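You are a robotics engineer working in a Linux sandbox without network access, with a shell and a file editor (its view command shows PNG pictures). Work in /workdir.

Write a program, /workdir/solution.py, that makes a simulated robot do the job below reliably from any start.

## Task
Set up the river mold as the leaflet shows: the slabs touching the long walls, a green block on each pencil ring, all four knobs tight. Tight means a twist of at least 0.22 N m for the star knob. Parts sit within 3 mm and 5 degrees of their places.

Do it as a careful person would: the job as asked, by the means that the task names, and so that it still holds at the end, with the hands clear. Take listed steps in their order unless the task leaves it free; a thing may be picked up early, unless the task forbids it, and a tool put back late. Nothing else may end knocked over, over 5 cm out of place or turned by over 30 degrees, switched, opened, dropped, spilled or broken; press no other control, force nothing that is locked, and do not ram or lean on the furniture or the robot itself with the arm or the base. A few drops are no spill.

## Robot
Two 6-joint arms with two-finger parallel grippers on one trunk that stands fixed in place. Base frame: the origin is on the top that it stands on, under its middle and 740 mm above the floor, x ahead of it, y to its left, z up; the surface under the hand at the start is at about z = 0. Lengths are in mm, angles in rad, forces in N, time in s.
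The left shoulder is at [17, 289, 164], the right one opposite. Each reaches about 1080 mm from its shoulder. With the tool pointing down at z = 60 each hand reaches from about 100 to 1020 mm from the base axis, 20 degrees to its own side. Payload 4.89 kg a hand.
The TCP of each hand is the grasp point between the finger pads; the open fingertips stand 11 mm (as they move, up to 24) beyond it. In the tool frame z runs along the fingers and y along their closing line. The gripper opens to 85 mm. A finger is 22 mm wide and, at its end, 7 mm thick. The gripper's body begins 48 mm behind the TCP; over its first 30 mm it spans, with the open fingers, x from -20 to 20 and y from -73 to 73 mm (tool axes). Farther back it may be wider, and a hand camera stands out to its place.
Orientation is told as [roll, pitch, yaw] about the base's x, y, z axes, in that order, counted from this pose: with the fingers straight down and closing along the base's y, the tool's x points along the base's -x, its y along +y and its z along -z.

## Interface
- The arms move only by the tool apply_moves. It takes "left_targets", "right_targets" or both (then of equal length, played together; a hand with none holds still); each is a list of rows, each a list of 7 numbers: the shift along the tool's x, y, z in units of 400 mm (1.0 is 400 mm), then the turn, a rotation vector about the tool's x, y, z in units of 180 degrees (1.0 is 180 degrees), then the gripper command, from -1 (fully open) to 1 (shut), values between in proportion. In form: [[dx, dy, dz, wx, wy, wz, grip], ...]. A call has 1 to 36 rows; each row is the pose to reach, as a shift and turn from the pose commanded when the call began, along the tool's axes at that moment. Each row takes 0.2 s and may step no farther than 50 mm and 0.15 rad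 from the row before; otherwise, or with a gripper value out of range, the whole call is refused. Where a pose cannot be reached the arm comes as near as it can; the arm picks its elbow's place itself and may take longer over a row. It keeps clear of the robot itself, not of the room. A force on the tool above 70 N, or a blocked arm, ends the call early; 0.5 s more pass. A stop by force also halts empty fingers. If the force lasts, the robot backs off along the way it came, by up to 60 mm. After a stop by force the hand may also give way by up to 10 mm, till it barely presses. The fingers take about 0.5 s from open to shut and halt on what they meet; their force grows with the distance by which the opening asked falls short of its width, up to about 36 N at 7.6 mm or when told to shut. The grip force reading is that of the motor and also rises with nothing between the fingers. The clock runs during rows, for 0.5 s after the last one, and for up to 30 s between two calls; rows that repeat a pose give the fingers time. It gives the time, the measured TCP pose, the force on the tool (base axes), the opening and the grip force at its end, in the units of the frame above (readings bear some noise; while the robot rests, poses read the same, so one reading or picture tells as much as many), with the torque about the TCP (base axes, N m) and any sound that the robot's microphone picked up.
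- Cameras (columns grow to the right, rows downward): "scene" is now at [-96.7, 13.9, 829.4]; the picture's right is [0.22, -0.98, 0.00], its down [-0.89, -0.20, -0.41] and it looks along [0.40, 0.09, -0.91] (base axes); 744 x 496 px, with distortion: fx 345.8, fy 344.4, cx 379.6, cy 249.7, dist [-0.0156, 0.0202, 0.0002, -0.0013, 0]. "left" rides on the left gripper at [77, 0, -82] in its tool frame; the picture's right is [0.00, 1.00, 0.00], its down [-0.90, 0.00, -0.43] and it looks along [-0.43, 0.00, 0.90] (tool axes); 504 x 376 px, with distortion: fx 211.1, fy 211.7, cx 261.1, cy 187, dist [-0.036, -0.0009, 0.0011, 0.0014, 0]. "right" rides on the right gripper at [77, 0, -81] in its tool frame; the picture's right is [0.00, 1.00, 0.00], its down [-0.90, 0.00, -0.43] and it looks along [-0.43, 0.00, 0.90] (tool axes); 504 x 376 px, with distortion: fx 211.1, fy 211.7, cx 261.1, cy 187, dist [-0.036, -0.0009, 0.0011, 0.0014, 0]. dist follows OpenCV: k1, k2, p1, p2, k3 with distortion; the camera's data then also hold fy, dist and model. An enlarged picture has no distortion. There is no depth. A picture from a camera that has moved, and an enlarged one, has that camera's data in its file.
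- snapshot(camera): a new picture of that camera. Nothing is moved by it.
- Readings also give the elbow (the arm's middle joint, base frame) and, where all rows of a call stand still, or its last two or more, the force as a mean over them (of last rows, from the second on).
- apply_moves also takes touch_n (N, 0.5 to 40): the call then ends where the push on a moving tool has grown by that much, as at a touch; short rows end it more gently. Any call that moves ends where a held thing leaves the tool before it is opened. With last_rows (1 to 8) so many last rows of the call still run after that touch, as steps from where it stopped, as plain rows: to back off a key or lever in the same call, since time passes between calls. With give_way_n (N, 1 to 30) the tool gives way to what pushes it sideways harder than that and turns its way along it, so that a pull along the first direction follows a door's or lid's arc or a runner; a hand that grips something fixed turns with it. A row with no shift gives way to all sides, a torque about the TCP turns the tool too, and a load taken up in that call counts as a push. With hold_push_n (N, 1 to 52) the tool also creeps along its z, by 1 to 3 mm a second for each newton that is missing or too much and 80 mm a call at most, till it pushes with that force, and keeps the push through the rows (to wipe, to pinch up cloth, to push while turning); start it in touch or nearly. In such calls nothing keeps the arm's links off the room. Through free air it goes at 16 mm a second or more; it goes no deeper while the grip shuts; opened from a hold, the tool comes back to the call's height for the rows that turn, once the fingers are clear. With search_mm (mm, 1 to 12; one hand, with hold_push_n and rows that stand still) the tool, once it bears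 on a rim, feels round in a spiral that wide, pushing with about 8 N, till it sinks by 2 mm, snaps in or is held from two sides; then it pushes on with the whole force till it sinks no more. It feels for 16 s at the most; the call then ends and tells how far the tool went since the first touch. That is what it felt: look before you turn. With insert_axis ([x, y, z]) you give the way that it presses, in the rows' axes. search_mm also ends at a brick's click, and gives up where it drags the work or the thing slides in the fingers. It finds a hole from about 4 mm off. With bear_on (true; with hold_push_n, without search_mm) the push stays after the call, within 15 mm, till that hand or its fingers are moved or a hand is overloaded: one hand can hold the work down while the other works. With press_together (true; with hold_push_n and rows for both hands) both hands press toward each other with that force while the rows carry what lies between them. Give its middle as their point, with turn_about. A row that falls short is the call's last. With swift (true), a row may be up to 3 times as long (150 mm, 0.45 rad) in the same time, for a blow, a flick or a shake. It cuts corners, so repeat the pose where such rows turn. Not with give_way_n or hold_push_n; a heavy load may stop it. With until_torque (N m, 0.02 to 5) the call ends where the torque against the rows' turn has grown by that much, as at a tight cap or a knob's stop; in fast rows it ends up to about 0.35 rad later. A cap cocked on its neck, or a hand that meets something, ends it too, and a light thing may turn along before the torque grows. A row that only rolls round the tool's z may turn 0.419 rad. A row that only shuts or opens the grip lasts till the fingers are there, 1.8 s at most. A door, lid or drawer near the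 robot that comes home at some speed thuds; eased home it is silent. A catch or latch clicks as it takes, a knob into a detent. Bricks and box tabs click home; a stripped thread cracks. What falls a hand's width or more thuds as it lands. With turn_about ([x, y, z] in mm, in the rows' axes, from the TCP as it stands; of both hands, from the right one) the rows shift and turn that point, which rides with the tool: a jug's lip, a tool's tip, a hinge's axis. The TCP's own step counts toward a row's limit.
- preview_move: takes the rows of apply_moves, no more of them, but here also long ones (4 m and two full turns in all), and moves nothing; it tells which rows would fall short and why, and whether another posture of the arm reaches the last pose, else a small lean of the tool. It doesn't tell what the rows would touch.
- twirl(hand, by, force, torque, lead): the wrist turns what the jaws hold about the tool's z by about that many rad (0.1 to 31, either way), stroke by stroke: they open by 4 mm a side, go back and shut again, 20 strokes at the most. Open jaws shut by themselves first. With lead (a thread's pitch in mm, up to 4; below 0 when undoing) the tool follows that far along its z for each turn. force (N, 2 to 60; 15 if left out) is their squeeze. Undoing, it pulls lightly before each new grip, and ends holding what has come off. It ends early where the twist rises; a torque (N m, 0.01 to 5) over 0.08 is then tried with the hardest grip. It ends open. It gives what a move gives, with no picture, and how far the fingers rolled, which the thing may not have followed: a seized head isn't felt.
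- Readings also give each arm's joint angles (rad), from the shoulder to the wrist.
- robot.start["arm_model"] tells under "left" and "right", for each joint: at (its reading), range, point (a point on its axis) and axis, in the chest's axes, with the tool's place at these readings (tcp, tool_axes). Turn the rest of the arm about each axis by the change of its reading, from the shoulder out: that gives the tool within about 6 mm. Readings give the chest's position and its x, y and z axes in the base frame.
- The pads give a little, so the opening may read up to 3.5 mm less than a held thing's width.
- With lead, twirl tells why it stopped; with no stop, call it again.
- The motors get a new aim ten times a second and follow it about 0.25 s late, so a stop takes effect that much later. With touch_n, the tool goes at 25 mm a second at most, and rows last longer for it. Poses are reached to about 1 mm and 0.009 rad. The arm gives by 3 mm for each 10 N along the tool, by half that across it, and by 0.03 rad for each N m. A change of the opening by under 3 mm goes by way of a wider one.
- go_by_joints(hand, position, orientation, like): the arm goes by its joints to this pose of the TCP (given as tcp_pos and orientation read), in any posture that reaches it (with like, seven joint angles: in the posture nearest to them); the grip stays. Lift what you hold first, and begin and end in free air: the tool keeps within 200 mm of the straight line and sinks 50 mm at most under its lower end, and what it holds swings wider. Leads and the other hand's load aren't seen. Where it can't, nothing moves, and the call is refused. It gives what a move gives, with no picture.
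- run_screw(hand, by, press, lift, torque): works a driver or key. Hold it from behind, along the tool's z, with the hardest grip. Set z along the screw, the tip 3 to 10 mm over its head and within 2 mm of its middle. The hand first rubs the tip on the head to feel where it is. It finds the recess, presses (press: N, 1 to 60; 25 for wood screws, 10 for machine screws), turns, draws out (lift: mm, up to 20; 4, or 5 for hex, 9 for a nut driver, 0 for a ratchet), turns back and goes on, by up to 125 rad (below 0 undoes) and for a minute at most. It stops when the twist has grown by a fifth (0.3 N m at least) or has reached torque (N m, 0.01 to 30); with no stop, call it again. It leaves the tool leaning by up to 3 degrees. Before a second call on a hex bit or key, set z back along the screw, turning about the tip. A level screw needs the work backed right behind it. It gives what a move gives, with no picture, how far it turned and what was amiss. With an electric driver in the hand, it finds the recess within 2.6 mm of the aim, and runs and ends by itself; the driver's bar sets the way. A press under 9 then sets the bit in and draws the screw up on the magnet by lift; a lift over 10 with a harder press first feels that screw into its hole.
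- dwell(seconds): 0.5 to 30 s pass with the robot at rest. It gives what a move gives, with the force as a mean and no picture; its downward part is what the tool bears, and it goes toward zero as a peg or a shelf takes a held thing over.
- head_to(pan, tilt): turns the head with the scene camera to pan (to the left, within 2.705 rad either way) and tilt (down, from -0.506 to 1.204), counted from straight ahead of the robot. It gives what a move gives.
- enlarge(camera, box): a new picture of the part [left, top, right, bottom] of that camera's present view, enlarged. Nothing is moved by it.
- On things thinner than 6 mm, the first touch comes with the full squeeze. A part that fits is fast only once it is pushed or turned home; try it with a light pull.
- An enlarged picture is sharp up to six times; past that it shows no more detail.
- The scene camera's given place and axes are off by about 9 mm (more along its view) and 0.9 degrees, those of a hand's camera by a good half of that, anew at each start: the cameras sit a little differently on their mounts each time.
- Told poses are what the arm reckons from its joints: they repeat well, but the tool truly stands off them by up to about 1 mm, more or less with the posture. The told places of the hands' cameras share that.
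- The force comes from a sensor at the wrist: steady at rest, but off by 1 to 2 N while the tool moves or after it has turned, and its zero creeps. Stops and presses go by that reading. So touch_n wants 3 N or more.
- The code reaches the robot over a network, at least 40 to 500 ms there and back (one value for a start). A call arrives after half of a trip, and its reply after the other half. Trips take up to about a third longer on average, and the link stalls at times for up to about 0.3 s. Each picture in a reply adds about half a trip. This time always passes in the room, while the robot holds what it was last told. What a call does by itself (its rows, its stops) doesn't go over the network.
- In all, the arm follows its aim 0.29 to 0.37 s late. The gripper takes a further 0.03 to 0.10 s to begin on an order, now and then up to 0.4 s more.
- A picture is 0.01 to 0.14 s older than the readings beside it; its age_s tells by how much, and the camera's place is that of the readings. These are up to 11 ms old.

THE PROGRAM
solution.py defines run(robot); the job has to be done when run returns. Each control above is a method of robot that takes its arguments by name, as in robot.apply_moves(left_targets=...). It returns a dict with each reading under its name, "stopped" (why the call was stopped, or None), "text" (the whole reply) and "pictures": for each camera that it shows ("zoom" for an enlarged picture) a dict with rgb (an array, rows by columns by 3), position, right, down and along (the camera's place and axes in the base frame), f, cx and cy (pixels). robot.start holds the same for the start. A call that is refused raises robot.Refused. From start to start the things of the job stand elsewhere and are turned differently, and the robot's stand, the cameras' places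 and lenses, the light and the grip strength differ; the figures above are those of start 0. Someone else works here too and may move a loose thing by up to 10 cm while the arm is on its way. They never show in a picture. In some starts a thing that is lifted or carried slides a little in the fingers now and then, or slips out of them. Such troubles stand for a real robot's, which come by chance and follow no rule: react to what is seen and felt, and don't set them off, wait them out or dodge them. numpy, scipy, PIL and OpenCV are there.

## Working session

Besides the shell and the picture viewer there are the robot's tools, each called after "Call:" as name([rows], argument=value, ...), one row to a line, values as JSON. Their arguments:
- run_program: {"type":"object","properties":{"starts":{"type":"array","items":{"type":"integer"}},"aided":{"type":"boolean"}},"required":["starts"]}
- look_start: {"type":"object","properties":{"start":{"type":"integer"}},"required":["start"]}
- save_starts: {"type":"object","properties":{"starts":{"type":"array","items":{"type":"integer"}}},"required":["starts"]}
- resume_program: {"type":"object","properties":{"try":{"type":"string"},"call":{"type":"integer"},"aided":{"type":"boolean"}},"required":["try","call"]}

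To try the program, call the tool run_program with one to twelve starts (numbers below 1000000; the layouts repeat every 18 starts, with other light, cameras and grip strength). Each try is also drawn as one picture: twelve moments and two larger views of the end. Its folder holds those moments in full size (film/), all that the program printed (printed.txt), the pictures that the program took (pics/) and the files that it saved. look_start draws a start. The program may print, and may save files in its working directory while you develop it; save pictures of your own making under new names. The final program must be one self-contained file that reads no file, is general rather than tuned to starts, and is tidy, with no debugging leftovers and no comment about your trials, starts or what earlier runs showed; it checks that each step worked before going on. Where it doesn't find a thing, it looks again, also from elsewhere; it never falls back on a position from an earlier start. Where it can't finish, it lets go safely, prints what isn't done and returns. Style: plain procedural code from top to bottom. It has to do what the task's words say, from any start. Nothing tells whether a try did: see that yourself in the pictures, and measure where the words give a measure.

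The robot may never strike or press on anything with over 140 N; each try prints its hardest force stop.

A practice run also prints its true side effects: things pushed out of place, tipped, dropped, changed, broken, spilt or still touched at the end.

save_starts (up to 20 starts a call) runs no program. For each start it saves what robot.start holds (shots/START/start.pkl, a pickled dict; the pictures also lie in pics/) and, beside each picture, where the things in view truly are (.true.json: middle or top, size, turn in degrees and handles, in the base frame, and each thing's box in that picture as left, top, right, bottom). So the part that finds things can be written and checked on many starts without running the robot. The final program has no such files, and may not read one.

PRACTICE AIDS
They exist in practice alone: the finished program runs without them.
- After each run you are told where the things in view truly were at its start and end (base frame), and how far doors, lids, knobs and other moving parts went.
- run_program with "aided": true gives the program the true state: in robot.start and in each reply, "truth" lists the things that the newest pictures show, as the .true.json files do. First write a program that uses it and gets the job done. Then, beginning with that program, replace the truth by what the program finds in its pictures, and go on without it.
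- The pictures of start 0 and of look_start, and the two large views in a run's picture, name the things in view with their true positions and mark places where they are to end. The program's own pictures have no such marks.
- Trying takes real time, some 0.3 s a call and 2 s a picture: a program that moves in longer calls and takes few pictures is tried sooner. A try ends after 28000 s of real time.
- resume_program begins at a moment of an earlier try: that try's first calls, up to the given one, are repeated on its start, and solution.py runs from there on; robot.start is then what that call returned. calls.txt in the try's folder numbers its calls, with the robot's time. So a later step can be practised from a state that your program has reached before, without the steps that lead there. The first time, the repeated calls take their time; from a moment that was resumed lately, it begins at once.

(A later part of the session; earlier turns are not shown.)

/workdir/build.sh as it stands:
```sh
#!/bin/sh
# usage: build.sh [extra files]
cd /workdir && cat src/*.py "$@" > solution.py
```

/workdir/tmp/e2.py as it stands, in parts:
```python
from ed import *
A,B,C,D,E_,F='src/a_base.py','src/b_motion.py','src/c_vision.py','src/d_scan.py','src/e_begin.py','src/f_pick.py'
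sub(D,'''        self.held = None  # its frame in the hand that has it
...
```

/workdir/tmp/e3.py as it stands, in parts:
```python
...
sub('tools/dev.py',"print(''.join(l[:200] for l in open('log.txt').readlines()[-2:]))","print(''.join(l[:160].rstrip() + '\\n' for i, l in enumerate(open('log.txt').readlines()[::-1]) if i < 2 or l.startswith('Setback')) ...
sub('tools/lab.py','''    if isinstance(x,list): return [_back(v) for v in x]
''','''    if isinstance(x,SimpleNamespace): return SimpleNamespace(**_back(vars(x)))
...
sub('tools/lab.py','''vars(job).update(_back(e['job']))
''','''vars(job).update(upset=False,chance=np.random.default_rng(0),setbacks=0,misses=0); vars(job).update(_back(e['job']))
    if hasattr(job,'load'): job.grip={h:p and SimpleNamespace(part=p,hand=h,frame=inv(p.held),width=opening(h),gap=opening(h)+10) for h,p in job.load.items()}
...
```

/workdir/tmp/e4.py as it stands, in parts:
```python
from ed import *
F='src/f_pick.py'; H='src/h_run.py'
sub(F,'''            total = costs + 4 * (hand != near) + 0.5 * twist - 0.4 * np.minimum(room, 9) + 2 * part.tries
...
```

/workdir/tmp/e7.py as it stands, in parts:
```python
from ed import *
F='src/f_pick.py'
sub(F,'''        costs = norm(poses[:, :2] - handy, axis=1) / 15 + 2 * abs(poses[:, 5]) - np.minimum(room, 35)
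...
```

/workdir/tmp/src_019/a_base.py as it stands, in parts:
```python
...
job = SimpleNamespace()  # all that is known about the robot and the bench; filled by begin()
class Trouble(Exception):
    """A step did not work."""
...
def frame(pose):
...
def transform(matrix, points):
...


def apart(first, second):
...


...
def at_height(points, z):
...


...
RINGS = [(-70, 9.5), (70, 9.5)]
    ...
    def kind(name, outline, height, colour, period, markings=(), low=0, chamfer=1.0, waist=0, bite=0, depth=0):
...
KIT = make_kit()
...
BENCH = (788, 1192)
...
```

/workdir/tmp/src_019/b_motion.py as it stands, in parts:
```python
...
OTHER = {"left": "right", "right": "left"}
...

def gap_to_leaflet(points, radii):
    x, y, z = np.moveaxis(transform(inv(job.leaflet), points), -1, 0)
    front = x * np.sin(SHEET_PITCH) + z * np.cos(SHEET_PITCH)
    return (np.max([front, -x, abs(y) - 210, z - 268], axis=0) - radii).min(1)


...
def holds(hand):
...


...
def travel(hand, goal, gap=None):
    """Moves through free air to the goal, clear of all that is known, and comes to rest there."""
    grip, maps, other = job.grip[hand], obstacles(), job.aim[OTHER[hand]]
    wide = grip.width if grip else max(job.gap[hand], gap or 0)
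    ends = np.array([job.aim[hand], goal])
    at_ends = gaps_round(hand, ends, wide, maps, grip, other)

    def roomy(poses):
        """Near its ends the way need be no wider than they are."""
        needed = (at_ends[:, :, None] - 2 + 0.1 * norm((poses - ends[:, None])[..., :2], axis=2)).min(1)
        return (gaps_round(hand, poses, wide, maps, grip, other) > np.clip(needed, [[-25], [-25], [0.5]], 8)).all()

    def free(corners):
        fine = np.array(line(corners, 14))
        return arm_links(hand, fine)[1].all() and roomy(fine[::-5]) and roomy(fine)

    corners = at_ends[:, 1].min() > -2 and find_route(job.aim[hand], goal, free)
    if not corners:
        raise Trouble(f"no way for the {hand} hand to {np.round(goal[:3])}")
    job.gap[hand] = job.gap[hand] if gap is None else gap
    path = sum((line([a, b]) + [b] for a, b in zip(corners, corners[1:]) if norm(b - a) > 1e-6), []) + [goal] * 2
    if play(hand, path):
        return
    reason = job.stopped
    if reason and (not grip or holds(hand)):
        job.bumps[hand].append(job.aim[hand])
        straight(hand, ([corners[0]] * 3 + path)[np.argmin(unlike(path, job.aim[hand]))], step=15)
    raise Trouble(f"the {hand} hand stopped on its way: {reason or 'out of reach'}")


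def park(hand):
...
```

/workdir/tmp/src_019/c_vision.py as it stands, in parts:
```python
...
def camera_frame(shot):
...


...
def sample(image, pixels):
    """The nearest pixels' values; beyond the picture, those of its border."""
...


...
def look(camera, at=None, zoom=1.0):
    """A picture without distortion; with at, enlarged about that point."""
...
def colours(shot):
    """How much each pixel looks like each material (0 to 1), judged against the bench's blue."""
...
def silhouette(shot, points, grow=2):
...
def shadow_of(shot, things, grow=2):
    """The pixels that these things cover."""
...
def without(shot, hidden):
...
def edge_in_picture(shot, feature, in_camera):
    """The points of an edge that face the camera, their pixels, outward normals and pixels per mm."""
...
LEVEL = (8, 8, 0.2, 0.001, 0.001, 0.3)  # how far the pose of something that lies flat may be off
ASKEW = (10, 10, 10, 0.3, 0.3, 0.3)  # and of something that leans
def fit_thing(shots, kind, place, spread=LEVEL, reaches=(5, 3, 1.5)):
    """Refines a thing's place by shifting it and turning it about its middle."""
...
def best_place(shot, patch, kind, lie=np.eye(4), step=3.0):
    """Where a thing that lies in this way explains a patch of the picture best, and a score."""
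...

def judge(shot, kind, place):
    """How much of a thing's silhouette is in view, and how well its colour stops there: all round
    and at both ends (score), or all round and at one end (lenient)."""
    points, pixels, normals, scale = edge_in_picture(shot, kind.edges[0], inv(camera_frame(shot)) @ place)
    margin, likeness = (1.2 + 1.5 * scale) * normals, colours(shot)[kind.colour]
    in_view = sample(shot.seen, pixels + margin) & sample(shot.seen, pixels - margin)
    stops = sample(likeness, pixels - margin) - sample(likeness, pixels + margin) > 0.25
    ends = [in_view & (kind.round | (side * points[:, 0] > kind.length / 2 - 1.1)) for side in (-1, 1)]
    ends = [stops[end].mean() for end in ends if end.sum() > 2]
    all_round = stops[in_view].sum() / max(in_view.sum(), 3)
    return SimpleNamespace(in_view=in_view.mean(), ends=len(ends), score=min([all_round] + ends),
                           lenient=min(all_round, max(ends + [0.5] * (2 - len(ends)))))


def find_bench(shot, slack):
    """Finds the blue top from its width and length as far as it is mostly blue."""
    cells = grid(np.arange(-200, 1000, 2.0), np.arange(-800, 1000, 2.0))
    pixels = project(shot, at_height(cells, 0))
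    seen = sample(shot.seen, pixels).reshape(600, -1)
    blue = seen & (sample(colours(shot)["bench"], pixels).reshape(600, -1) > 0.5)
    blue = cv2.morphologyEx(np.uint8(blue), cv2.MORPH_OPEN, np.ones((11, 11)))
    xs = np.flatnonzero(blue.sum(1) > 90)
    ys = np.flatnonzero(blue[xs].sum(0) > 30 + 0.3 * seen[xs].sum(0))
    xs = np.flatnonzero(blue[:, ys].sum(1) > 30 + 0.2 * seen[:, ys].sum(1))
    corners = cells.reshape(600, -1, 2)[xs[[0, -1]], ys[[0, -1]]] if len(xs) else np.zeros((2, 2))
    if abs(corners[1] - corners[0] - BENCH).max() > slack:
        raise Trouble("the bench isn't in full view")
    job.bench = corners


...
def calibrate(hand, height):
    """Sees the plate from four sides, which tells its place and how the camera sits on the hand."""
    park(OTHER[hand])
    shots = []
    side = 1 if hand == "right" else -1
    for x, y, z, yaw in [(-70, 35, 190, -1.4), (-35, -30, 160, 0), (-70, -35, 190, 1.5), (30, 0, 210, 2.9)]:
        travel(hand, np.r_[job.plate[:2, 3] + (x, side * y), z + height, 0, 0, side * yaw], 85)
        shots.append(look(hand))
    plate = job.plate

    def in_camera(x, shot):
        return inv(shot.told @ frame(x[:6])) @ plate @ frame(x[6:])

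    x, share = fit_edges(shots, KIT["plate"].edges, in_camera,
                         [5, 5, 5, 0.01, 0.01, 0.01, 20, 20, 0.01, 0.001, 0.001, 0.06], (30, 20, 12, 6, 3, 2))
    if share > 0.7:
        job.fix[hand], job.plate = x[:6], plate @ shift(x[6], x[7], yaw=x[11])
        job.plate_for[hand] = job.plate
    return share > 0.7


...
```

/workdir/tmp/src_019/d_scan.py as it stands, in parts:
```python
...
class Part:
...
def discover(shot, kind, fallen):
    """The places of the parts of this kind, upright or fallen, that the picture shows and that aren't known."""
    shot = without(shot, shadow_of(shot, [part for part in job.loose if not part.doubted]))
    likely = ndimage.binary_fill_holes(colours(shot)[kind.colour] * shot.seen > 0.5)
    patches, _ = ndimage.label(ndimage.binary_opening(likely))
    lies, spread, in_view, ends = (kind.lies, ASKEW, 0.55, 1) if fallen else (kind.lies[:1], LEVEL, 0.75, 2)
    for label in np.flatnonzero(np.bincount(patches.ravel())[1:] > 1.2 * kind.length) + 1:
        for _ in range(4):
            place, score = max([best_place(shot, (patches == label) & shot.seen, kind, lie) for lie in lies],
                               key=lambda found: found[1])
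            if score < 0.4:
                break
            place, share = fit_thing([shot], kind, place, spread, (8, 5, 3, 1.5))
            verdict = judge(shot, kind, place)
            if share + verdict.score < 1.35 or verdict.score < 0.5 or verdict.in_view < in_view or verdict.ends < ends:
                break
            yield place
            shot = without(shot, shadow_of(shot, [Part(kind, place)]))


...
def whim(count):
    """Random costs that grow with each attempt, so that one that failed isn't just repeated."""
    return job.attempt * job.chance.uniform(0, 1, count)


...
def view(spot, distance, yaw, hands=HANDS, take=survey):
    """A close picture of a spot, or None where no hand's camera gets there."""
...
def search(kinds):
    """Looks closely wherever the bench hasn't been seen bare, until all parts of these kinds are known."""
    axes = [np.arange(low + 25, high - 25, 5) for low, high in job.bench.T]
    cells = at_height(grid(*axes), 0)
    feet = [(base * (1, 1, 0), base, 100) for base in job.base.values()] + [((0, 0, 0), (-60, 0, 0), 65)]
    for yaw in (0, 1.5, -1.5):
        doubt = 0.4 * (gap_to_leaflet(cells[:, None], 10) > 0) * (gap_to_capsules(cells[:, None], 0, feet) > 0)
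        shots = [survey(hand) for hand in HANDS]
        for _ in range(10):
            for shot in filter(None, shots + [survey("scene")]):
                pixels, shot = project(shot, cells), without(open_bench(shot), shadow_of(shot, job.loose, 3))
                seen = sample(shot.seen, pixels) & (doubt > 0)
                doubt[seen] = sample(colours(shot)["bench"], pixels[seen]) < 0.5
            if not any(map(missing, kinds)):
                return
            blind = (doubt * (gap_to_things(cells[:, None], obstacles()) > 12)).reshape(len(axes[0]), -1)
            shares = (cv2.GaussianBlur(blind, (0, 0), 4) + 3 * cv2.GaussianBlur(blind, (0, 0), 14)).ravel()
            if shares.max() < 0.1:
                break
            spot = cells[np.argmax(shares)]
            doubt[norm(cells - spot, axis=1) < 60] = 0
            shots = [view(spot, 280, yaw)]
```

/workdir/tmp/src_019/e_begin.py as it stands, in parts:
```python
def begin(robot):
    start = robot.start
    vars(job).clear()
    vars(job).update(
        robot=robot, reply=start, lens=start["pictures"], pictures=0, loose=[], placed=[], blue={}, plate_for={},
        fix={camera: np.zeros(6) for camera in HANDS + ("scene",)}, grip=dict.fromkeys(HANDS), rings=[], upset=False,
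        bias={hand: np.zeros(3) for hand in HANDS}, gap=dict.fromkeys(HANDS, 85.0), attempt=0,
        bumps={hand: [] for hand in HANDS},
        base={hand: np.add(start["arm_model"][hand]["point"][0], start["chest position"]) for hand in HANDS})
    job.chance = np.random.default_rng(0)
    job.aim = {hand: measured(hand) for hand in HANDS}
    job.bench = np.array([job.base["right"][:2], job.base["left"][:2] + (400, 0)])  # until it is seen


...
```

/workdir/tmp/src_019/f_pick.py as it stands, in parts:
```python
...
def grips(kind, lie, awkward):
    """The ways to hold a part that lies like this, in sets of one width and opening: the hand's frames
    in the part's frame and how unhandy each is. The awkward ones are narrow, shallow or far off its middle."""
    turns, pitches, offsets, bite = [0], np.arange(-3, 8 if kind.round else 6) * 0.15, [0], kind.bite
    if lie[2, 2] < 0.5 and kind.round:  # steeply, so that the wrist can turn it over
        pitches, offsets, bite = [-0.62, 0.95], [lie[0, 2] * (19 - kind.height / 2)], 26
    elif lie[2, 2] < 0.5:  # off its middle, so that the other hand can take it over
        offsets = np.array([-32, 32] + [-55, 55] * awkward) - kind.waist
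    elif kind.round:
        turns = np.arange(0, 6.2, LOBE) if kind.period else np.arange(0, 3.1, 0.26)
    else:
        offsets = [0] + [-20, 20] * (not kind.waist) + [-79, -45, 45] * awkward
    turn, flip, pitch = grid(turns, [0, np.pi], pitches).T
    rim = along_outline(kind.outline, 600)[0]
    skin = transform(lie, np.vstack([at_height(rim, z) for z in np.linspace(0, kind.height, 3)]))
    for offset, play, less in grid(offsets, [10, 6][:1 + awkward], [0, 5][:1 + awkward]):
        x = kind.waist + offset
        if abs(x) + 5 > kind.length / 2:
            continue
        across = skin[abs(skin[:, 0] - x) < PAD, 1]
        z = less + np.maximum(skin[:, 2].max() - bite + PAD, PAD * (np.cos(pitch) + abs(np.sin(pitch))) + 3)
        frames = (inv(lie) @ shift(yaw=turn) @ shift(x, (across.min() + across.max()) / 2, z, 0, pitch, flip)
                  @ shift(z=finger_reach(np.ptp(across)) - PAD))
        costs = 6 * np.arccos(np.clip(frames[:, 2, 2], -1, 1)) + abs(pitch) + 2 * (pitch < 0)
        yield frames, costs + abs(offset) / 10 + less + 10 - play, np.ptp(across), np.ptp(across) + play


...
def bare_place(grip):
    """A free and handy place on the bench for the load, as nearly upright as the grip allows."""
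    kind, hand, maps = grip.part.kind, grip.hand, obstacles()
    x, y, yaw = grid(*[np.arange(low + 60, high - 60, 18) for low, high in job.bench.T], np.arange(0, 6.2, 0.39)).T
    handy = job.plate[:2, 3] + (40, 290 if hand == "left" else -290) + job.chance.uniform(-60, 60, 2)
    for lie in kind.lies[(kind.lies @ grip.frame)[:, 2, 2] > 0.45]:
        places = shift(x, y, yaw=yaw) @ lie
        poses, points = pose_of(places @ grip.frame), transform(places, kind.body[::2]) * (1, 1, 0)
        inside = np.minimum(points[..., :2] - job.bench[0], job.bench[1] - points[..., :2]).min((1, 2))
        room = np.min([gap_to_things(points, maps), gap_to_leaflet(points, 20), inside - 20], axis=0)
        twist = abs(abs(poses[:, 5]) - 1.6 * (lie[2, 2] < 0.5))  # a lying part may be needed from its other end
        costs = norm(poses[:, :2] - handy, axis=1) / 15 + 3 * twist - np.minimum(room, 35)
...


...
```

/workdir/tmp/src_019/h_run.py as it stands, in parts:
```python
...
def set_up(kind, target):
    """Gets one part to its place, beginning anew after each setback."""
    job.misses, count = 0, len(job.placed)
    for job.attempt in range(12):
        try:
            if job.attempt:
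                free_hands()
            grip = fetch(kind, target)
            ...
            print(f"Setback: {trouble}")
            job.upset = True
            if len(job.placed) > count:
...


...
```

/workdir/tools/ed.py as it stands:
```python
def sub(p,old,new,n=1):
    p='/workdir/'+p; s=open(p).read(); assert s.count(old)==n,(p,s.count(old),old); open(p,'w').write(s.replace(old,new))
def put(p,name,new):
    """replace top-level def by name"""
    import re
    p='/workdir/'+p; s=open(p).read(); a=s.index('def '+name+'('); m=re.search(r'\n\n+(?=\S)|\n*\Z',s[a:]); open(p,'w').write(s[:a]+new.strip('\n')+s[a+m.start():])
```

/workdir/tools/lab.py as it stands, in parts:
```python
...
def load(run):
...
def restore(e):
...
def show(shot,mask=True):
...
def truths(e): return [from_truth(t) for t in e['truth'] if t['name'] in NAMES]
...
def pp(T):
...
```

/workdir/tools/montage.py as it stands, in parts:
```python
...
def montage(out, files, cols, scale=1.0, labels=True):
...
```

View /workdir/tmp/m1.png

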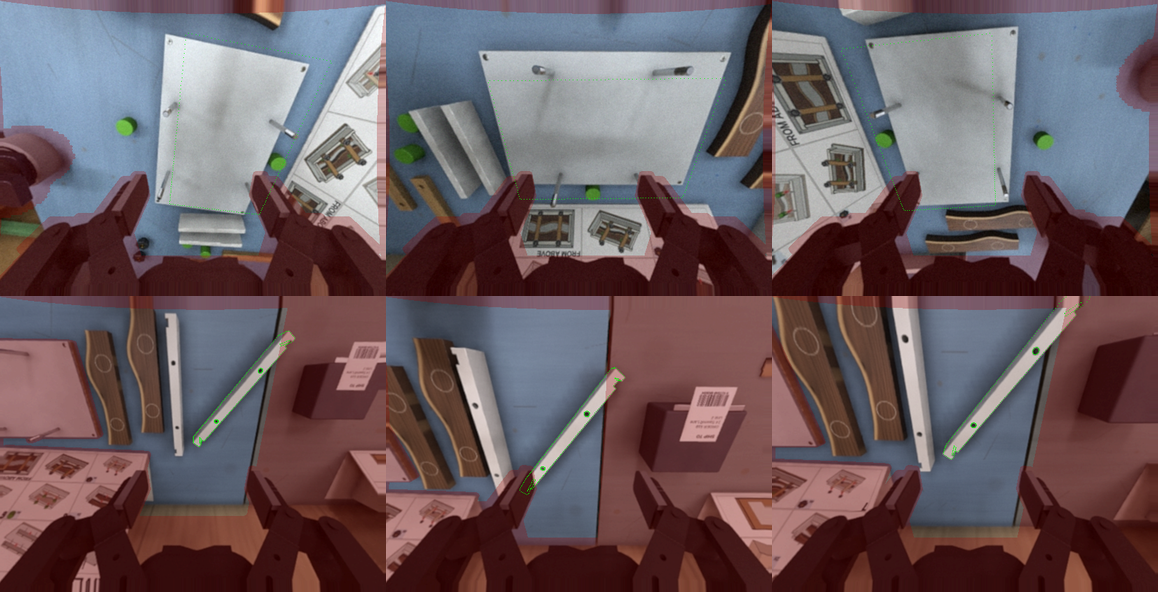

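```bash
cd /workdir && ./py - <<'E'
from ed import *
B='src/b_motion.py'; C='src/c_vision.py'; D='src/d_scan.py'; E='src/e_begin.py'; F='src/f_pick.py'; G='src/g_place.py'; H='src/h_run.py'
sub(C,'''        shots.append(look(hand))
    plate = job.plate
''','''        shots.append(look(hand))
    plate, _ = max([best_place(shot, shadow_of(shot, [Part(KIT["plate"], job.plate)]), KIT["plate"], step=7.0)
                    for shot in shots], key=lambda found: found[1])
''')
put(C,'judge','''
def judge(shot, kind, place):
    """How much of a thing's silhouette is in view, and how well its colour stops there: all round
    and at both ends (score), or all round and at one end (lenient). An end with no bench behind it passes."""
    points, pixels, normals, scale = edge_in_picture(shot, kind.edges[0], inv(camera_frame(shot)) @ place)
    margin, likeness = (1.2 + 1.5 * scale) * normals, colours(shot)[kind.colour]
    in_view = sample(shot.seen, pixels + margin) & sample(shot.seen, pixels - margin)
    stops = sample(likeness, pixels - margin) - sample(likeness, pixels + margin) > 0.25
    all_round, ends = stops[in_view].sum() / max(in_view.sum(), 3), []
    for x in (-kind.length / 2, kind.length / 2):
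        end, tip = in_view & (kind.round | (abs(points[:, 0] - x) < 1.1)), transform(place, [(x, 0, 0)])
        if gap_to_edge(tip) < 25:
            ends.append(0.7)
        elif end.sum() > 2:
            ends.append(stops[end].mean())
    return SimpleNamespace(in_view=in_view.mean(), ends=len(ends), score=min([all_round] + ends),
                           lenient=min(all_round, max(ends + [0.5] * (2 - len(ends)))))
''')
sub(B,'''def gap_to_leaflet(''','''def gap_to_edge(points):
    """How far inside the bench's edges all the points are."""
    return np.minimum(points[..., :2] - job.bench[0], job.bench[1] - points[..., :2]).min((-1, -2))


def gap_to_leaflet(''')
sub(F,'''        inside = np.minimum(points[..., :2] - job.bench[0], job.bench[1] - points[..., :2]).min((1, 2))
''','')
sub(F,"inside - 20]","gap_to_edge(points) - 20]")
sub(D,"lies, spread, in_view, ends = (kind.lies, ASKEW, 0.55, 1) if fallen else (kind.lies[:1], LEVEL, 0.75, 2)","lies, spread, in_view, ends = (kind.lies, ASKEW, 0.5, 1) if fallen else (kind.lies[:1], LEVEL, 0.65, 2)")
sub(D,'''            shots = [view(spot, 280, yaw)]
''','''            shots = [view(spot, 280, yaw)]
        job.upset = True
''')
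sub(D,'''    park(OTHER[hand])
    travel(hand, options[hand][0], 85)
    return take(hand)
''','''    park(OTHER[hand])
    try:
        travel(hand, options[hand][0], 85)
    except Trouble:
        return None
    return take(hand)
''')
sub(B,"    if reason and (not grip or holds(hand)):","    if not grip or holds(hand):")
sub(B,'''reason = job.stopped''','''reason = job.stopped or "out of reach"''')
sub(B,"{reason or 'out of reach'}","{reason}")
sub(F,"        costs = 6 * np.arccos(np.clip(frames[:, 2, 2], -1, 1)) + abs(pitch) + 2 * (pitch < 0)\n","        slant = np.arccos(np.clip(frames[:, 2, 2], -1, 1)) if kind.round else abs(pitch)\n        costs = 6 * slant + abs(pitch) + 2 * (pitch < 0)\n")
sub(H,'''    job.misses, count = 0, len(job.placed)
    for job.attempt in range(12):
        try:
            if job.attempt:
''','''    job.setbacks, job.misses, count = 0, 0, len(job.placed)
    for _ in range(16):
        try:
            if job.setbacks:
''')
sub(H,"job.upset = True","job.setbacks, job.upset = job.setbacks + 1, True")
for f in (D,G): sub(f,"job.attempt","job.setbacks")
sub(D,"grow with each attempt, so that one that failed isn't just repeated","grow with each setback, so that what failed isn't just repeated")
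sub(E,"attempt=0","setbacks=0")
sub('tools/lab.py',"attempt=0","setbacks=0")
E
./build.sh; cat > tmp/f8.py <<'E'
from lab import *
# replay calibration and first overview
for r in sorted(glob.glob('runs/01[3689]_*')):
    L=load(r[5:]); ks=[k for k,e in enumerate(L) if 'calibrate' in e['by']][:8]; out=[]
    for q in (ks[:4],ks[4:]):
        shots=[restore(L[k]) for k in q]; h=shots[0].camera; S.look=lambda h: shots.pop(0); S.travel=S.park=lambda *a: None
        p0=job.plate; ok=calibrate(h,0); out+=[ok,pp(job.plate)[[0,1,5]].round(1)]
    if not(out[0] and out[2]) or abs(out[1]-(368,90,90)).max()>1.5 or '41' in r: print(r[5:],*out)
L=load('019_start43'); ims=[]
for k,e in enumerate(L):
    if 'overview' in e['by']:
        s=restore(e); find_bench(s,1000); print(k,job.bench.ravel()); ims.append(show(s))
montage('tmp/m1.png',ims[:4],2,.6)
E
./py tmp/f8.py
```

```text
016_start13 True [368.4  92.3  90.1] True [366.8  90.5  90. ]
019_start14 True [367.9  39.7  90. ] True [367.4  40.6  90. ]
019_start41 True [368.9  88.7  89.9] True [369.1  88.5  89.9]
0 [ -46. -508.  758.  656.]
9 [ -46. -506.  742.  636.]
10 [ -46. -506.  742.  634.]
11 [ -48. -508.  744.  646.]
12 [ -46. -506.  742.  686.]
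```

View /workdir/tmp/m1.png

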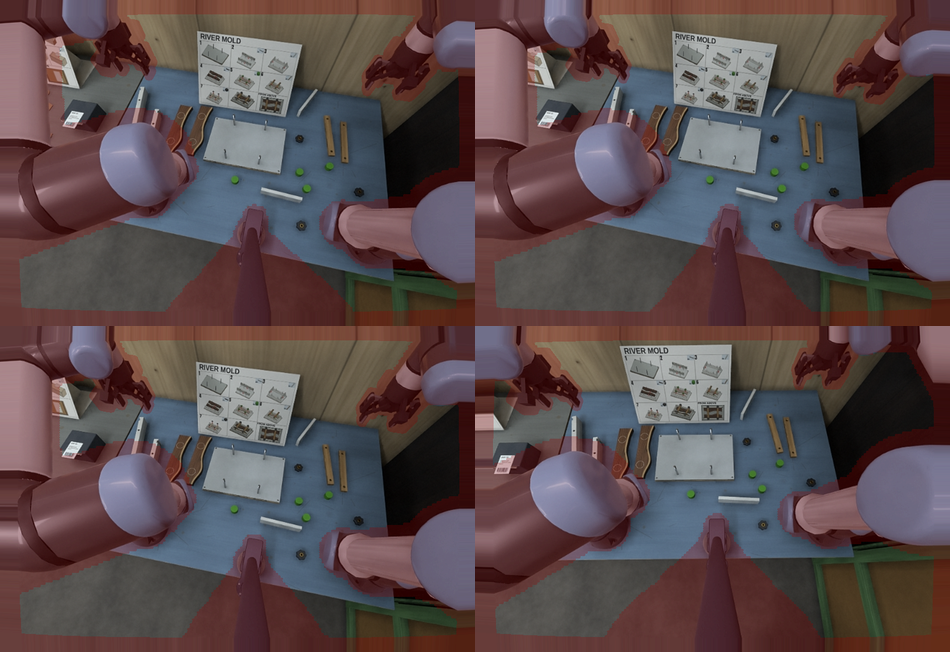

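```bash
cd /workdir && ./py - <<'E'
from ed import *
C='src/c_vision.py'
sub(C,'''    if abs(corners[1] - corners[0] - BENCH).max() > slack:
        raise Trouble("the bench isn't in full view")
    job.bench = corners
''','''    deeper, wider = corners[1] - corners[0] - BENCH
    if abs(deeper) > slack or not -200 < wider < slack:  # the left arm may hide its left end
        raise Trouble("the bench isn't in full view")
    job.bench = corners[0] + [(0, 0), BENCH]
''')
E
./build.sh; cat > tmp/f9.py <<'E'
from lab import *
for r in sorted(glob.glob('runs/'+sys.argv[1]+'_*')):
    L=load(r[5:]); best=max(L[::-1],key=lambda e:sum(t['name'] in('hold-down block','walnut slab') and 25<t['centre'][2]<52 for t in e['truth']))
    T=truths(best); R=[transform(t.frame,at_height(np.array(RINGS),20)) for t in T if t.kind.name=='slab']
    if not R: continue
    R=np.vstack(R); out=[]
    for t in T:
        if t.kind.name=='block':
            d=t.frame[:2,3]-R[:,:2]; out.append(d[norm(d,axis=1).argmin()].round(1))
    print(r[5:],*out)
print([t for t in best['truth'] if t['name']=='walnut slab'][0])
E
./py tmp/f9.py '01[69]'
```

```text
016_start10 [ 108.  -407.5] [  22.  -697.5] [ -44.  -635.5]
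016_start11 [-0.5  0. ] [-0.5  0. ] [0.5 0. ] [-0.5  0. ]
016_start13 [0.5 0. ] [-0.5  0. ] [0.5 0. ] [0.5 0. ]
016_start27 [0.5 0. ] [-0.5 -1. ] [0.5 0. ] [-0.5 -1. ]
016_start30 [-1.5 -1. ] [-0.5 -1. ] [-0.5 -1. ] [-1.5 -1. ]
016_start38 [-1.5  1. ] [-1.5  1. ] [-1.5  0. ] [-0.5  0. ]
016_start5 [0.5 0. ] [-0.5  0. ] [0.5 0. ] [0.5 0. ]
016_start6 [ 0.5 -1. ] [1.5 0. ] [0.5 0. ] [ 0.5 -2. ]
019_start14 [-1.5  0. ] [-0.5  0. ] [0.5 0. ] [-1.5  1. ]
019_start17 [0.5 0. ] [-0.5  0. ] [-0.5  0. ] [-0.5  0. ]
019_start36 [0.5 0. ] [-0.5  0. ] [-0.5  0. ] [0.5 0. ]
019_start37 [-0.5  0. ] [-0.5  0. ] [0.5 0. ] [0.5 0. ]
019_start39 [0.5 1. ] [ 0.5 -1. ] [-0.5  0. ] [-0.5  0. ]
019_start40 [-0.5 -1. ] [-0.5  1. ] [-0.5  0. ] [-1.5  1. ]
019_start41 [ 145.  -243.5] [   3.  -533.5] [  62.  -571.5] [ -15.  -220.5]
019_start43 [-0.5  0. ] [-0.5 -1. ] [ 0.5 -1. ] [ 0.5 -1. ]
019_start44 [0.5 0. ] [-0.5  0. ] [-0.5  1. ] [-0.5  0. ]
019_start46 [-0.5  1. ] [-0.5  1. ] [0.5 0. ] [0.5 0. ]
019_start47 [-0.5 -1. ] [ 0.5 -1. ] [ 0.5 -1. ] [-0.5 -1. ]
019_start51 [0.5 0. ] [0.5 0. ] [-0.5  0. ] [2.5 0. ]
{'name': 'walnut slab', 'centre': [324.0, 89.0, 28.0], 'size': [258.0, 63.0, 20.0], 'yaw': 90.0, 'tilt': 0, 'foot_top_z': [18.0, 38.0]}
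```

```bash
cd /workdir && cat > tmp/f10.py <<'E'
from lab import *
E=[]
for r in sorted(glob.glob('runs/'+sys.argv[1]+'_*')):
    L=load(r[5:])
    for k,e in enumerate(L):
        if e['by'][-1]!='install': continue
        s=restore(e); part=job.placed[-1]
        if part.kind.name!='block': continue
        place=part.frame
        part.frame, share = fit_thing([s], part.kind, part.frame, reaches=(8, 5, 3, 1.5))
        slab=min(job.placed[4:6],key=lambda p:apart(p.frame,place))
        walls = [transform(wall.frame, at_height(wall.kind.outline, 44)) for wall in job.placed[:4]]
        s2=without(s,shadow_of(s,job.placed[6:],1)|np.any([silhouette(s, top, 1) for top in walls], axis=0))
        F,sh=fit_thing([s2],slab.kind,slab.frame,(2,2,0.2,.001,.001,.005),(4,2,1.5))
        d=part.frame[:2,3]-transform(F,at_height(np.array(RINGS),20))[:,:2]; d=d[norm(d,axis=1).argmin()]
        T=truths(e); R=np.vstack([transform(t.frame,at_height(np.array(RINGS),20)) for t in T if t.kind.name=='slab'])
        t=min([t for t in T if t.kind.name=='block'],key=lambda t:apart(t.frame,place)); q=t.frame[:2,3]-R[:,:2]; q=q[norm(q,axis=1).argmin()]
        a=(part.frame-place)[:2,3]; E.append(np.r_[a-q,d-q,d])
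        if max(norm(q),norm(d),norm(a))>1.6: print(r[5:],k,'true',q,'abs',a,'rel',d,round(share,2),round(sh,2),pp(job.aim[s.camera])[4:])
print(np.mean(E,0),np.std(E,0))
E
./py tmp/f10.py '01[69]'
```

```text
016_start27 76 true [0.5 0. ] abs [1.44 1.06] rel [0.25 0.47] 1.0 0.92 [ 0.02 -1.84]
016_start30 77 true [-1.5 -1. ] abs [-0.41  0.04] rel [-1.12 -0.77] 0.76 0.98 [-0.09 -2.03]
016_start30 84 true [-1.5 -1. ] abs [0.18 0.37] rel [-0.72 -0.63] 1.0 0.79 [ 8.8  -1.44]
016_start38 94 true [-1.5  1. ] abs [0.35 0.47] rel [-1.48  0.1 ] 0.96 0.82 [ 0.2  -0.51]
016_start38 100 true [-1.5  1. ] abs [0.11 0.53] rel [-0.57  0.66] 0.95 0.63 [-0.55 -0.89]
016_start6 71 true [ 0.5 -2. ] abs [ 0.44 -0.2 ] rel [ 1.05 -0.76] 0.79 0.98 [-0.07 -1.77]
019_start14 184 true [-1.5  1. ] abs [0.07 1.39] rel [-0.74  1.23] 0.96 0.78 [ 0.03 -0.85]
019_start36 70 true [0.5 0. ] abs [0.19 1.04] rel [1.23 1.27] 0.69 0.86 [-0.46 -1.33]
019_start40 79 true [-1.5  1. ] abs [0.48 0.51] rel [-0.9   0.23] 0.96 0.82 [-0.05 -1.07]
019_start51 73 true [2.5 0. ] abs [1.55 0.99] rel [3.55 0.79] 0.82 0.98 [-0.28 -2.32]
[0.69 0.59 0.32 0.34 0.17 0.22] [0.62 0.62 0.56 0.58 0.81 0.55]
```

```bash
cd /workdir && wc -l src/*.py && cat build.sh
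```

```text
  176 src/a_base.py
  292 src/b_motion.py
  317 src/c_vision.py
  206 src/d_scan.py
   44 src/e_begin.py
  277 src/f_pick.py
  148 src/g_place.py
   94 src/h_run.py
 1554 total
#!/bin/sh
# usage: build.sh [extra files]
cd /workdir && cat src/*.py "$@" > solution.py
```

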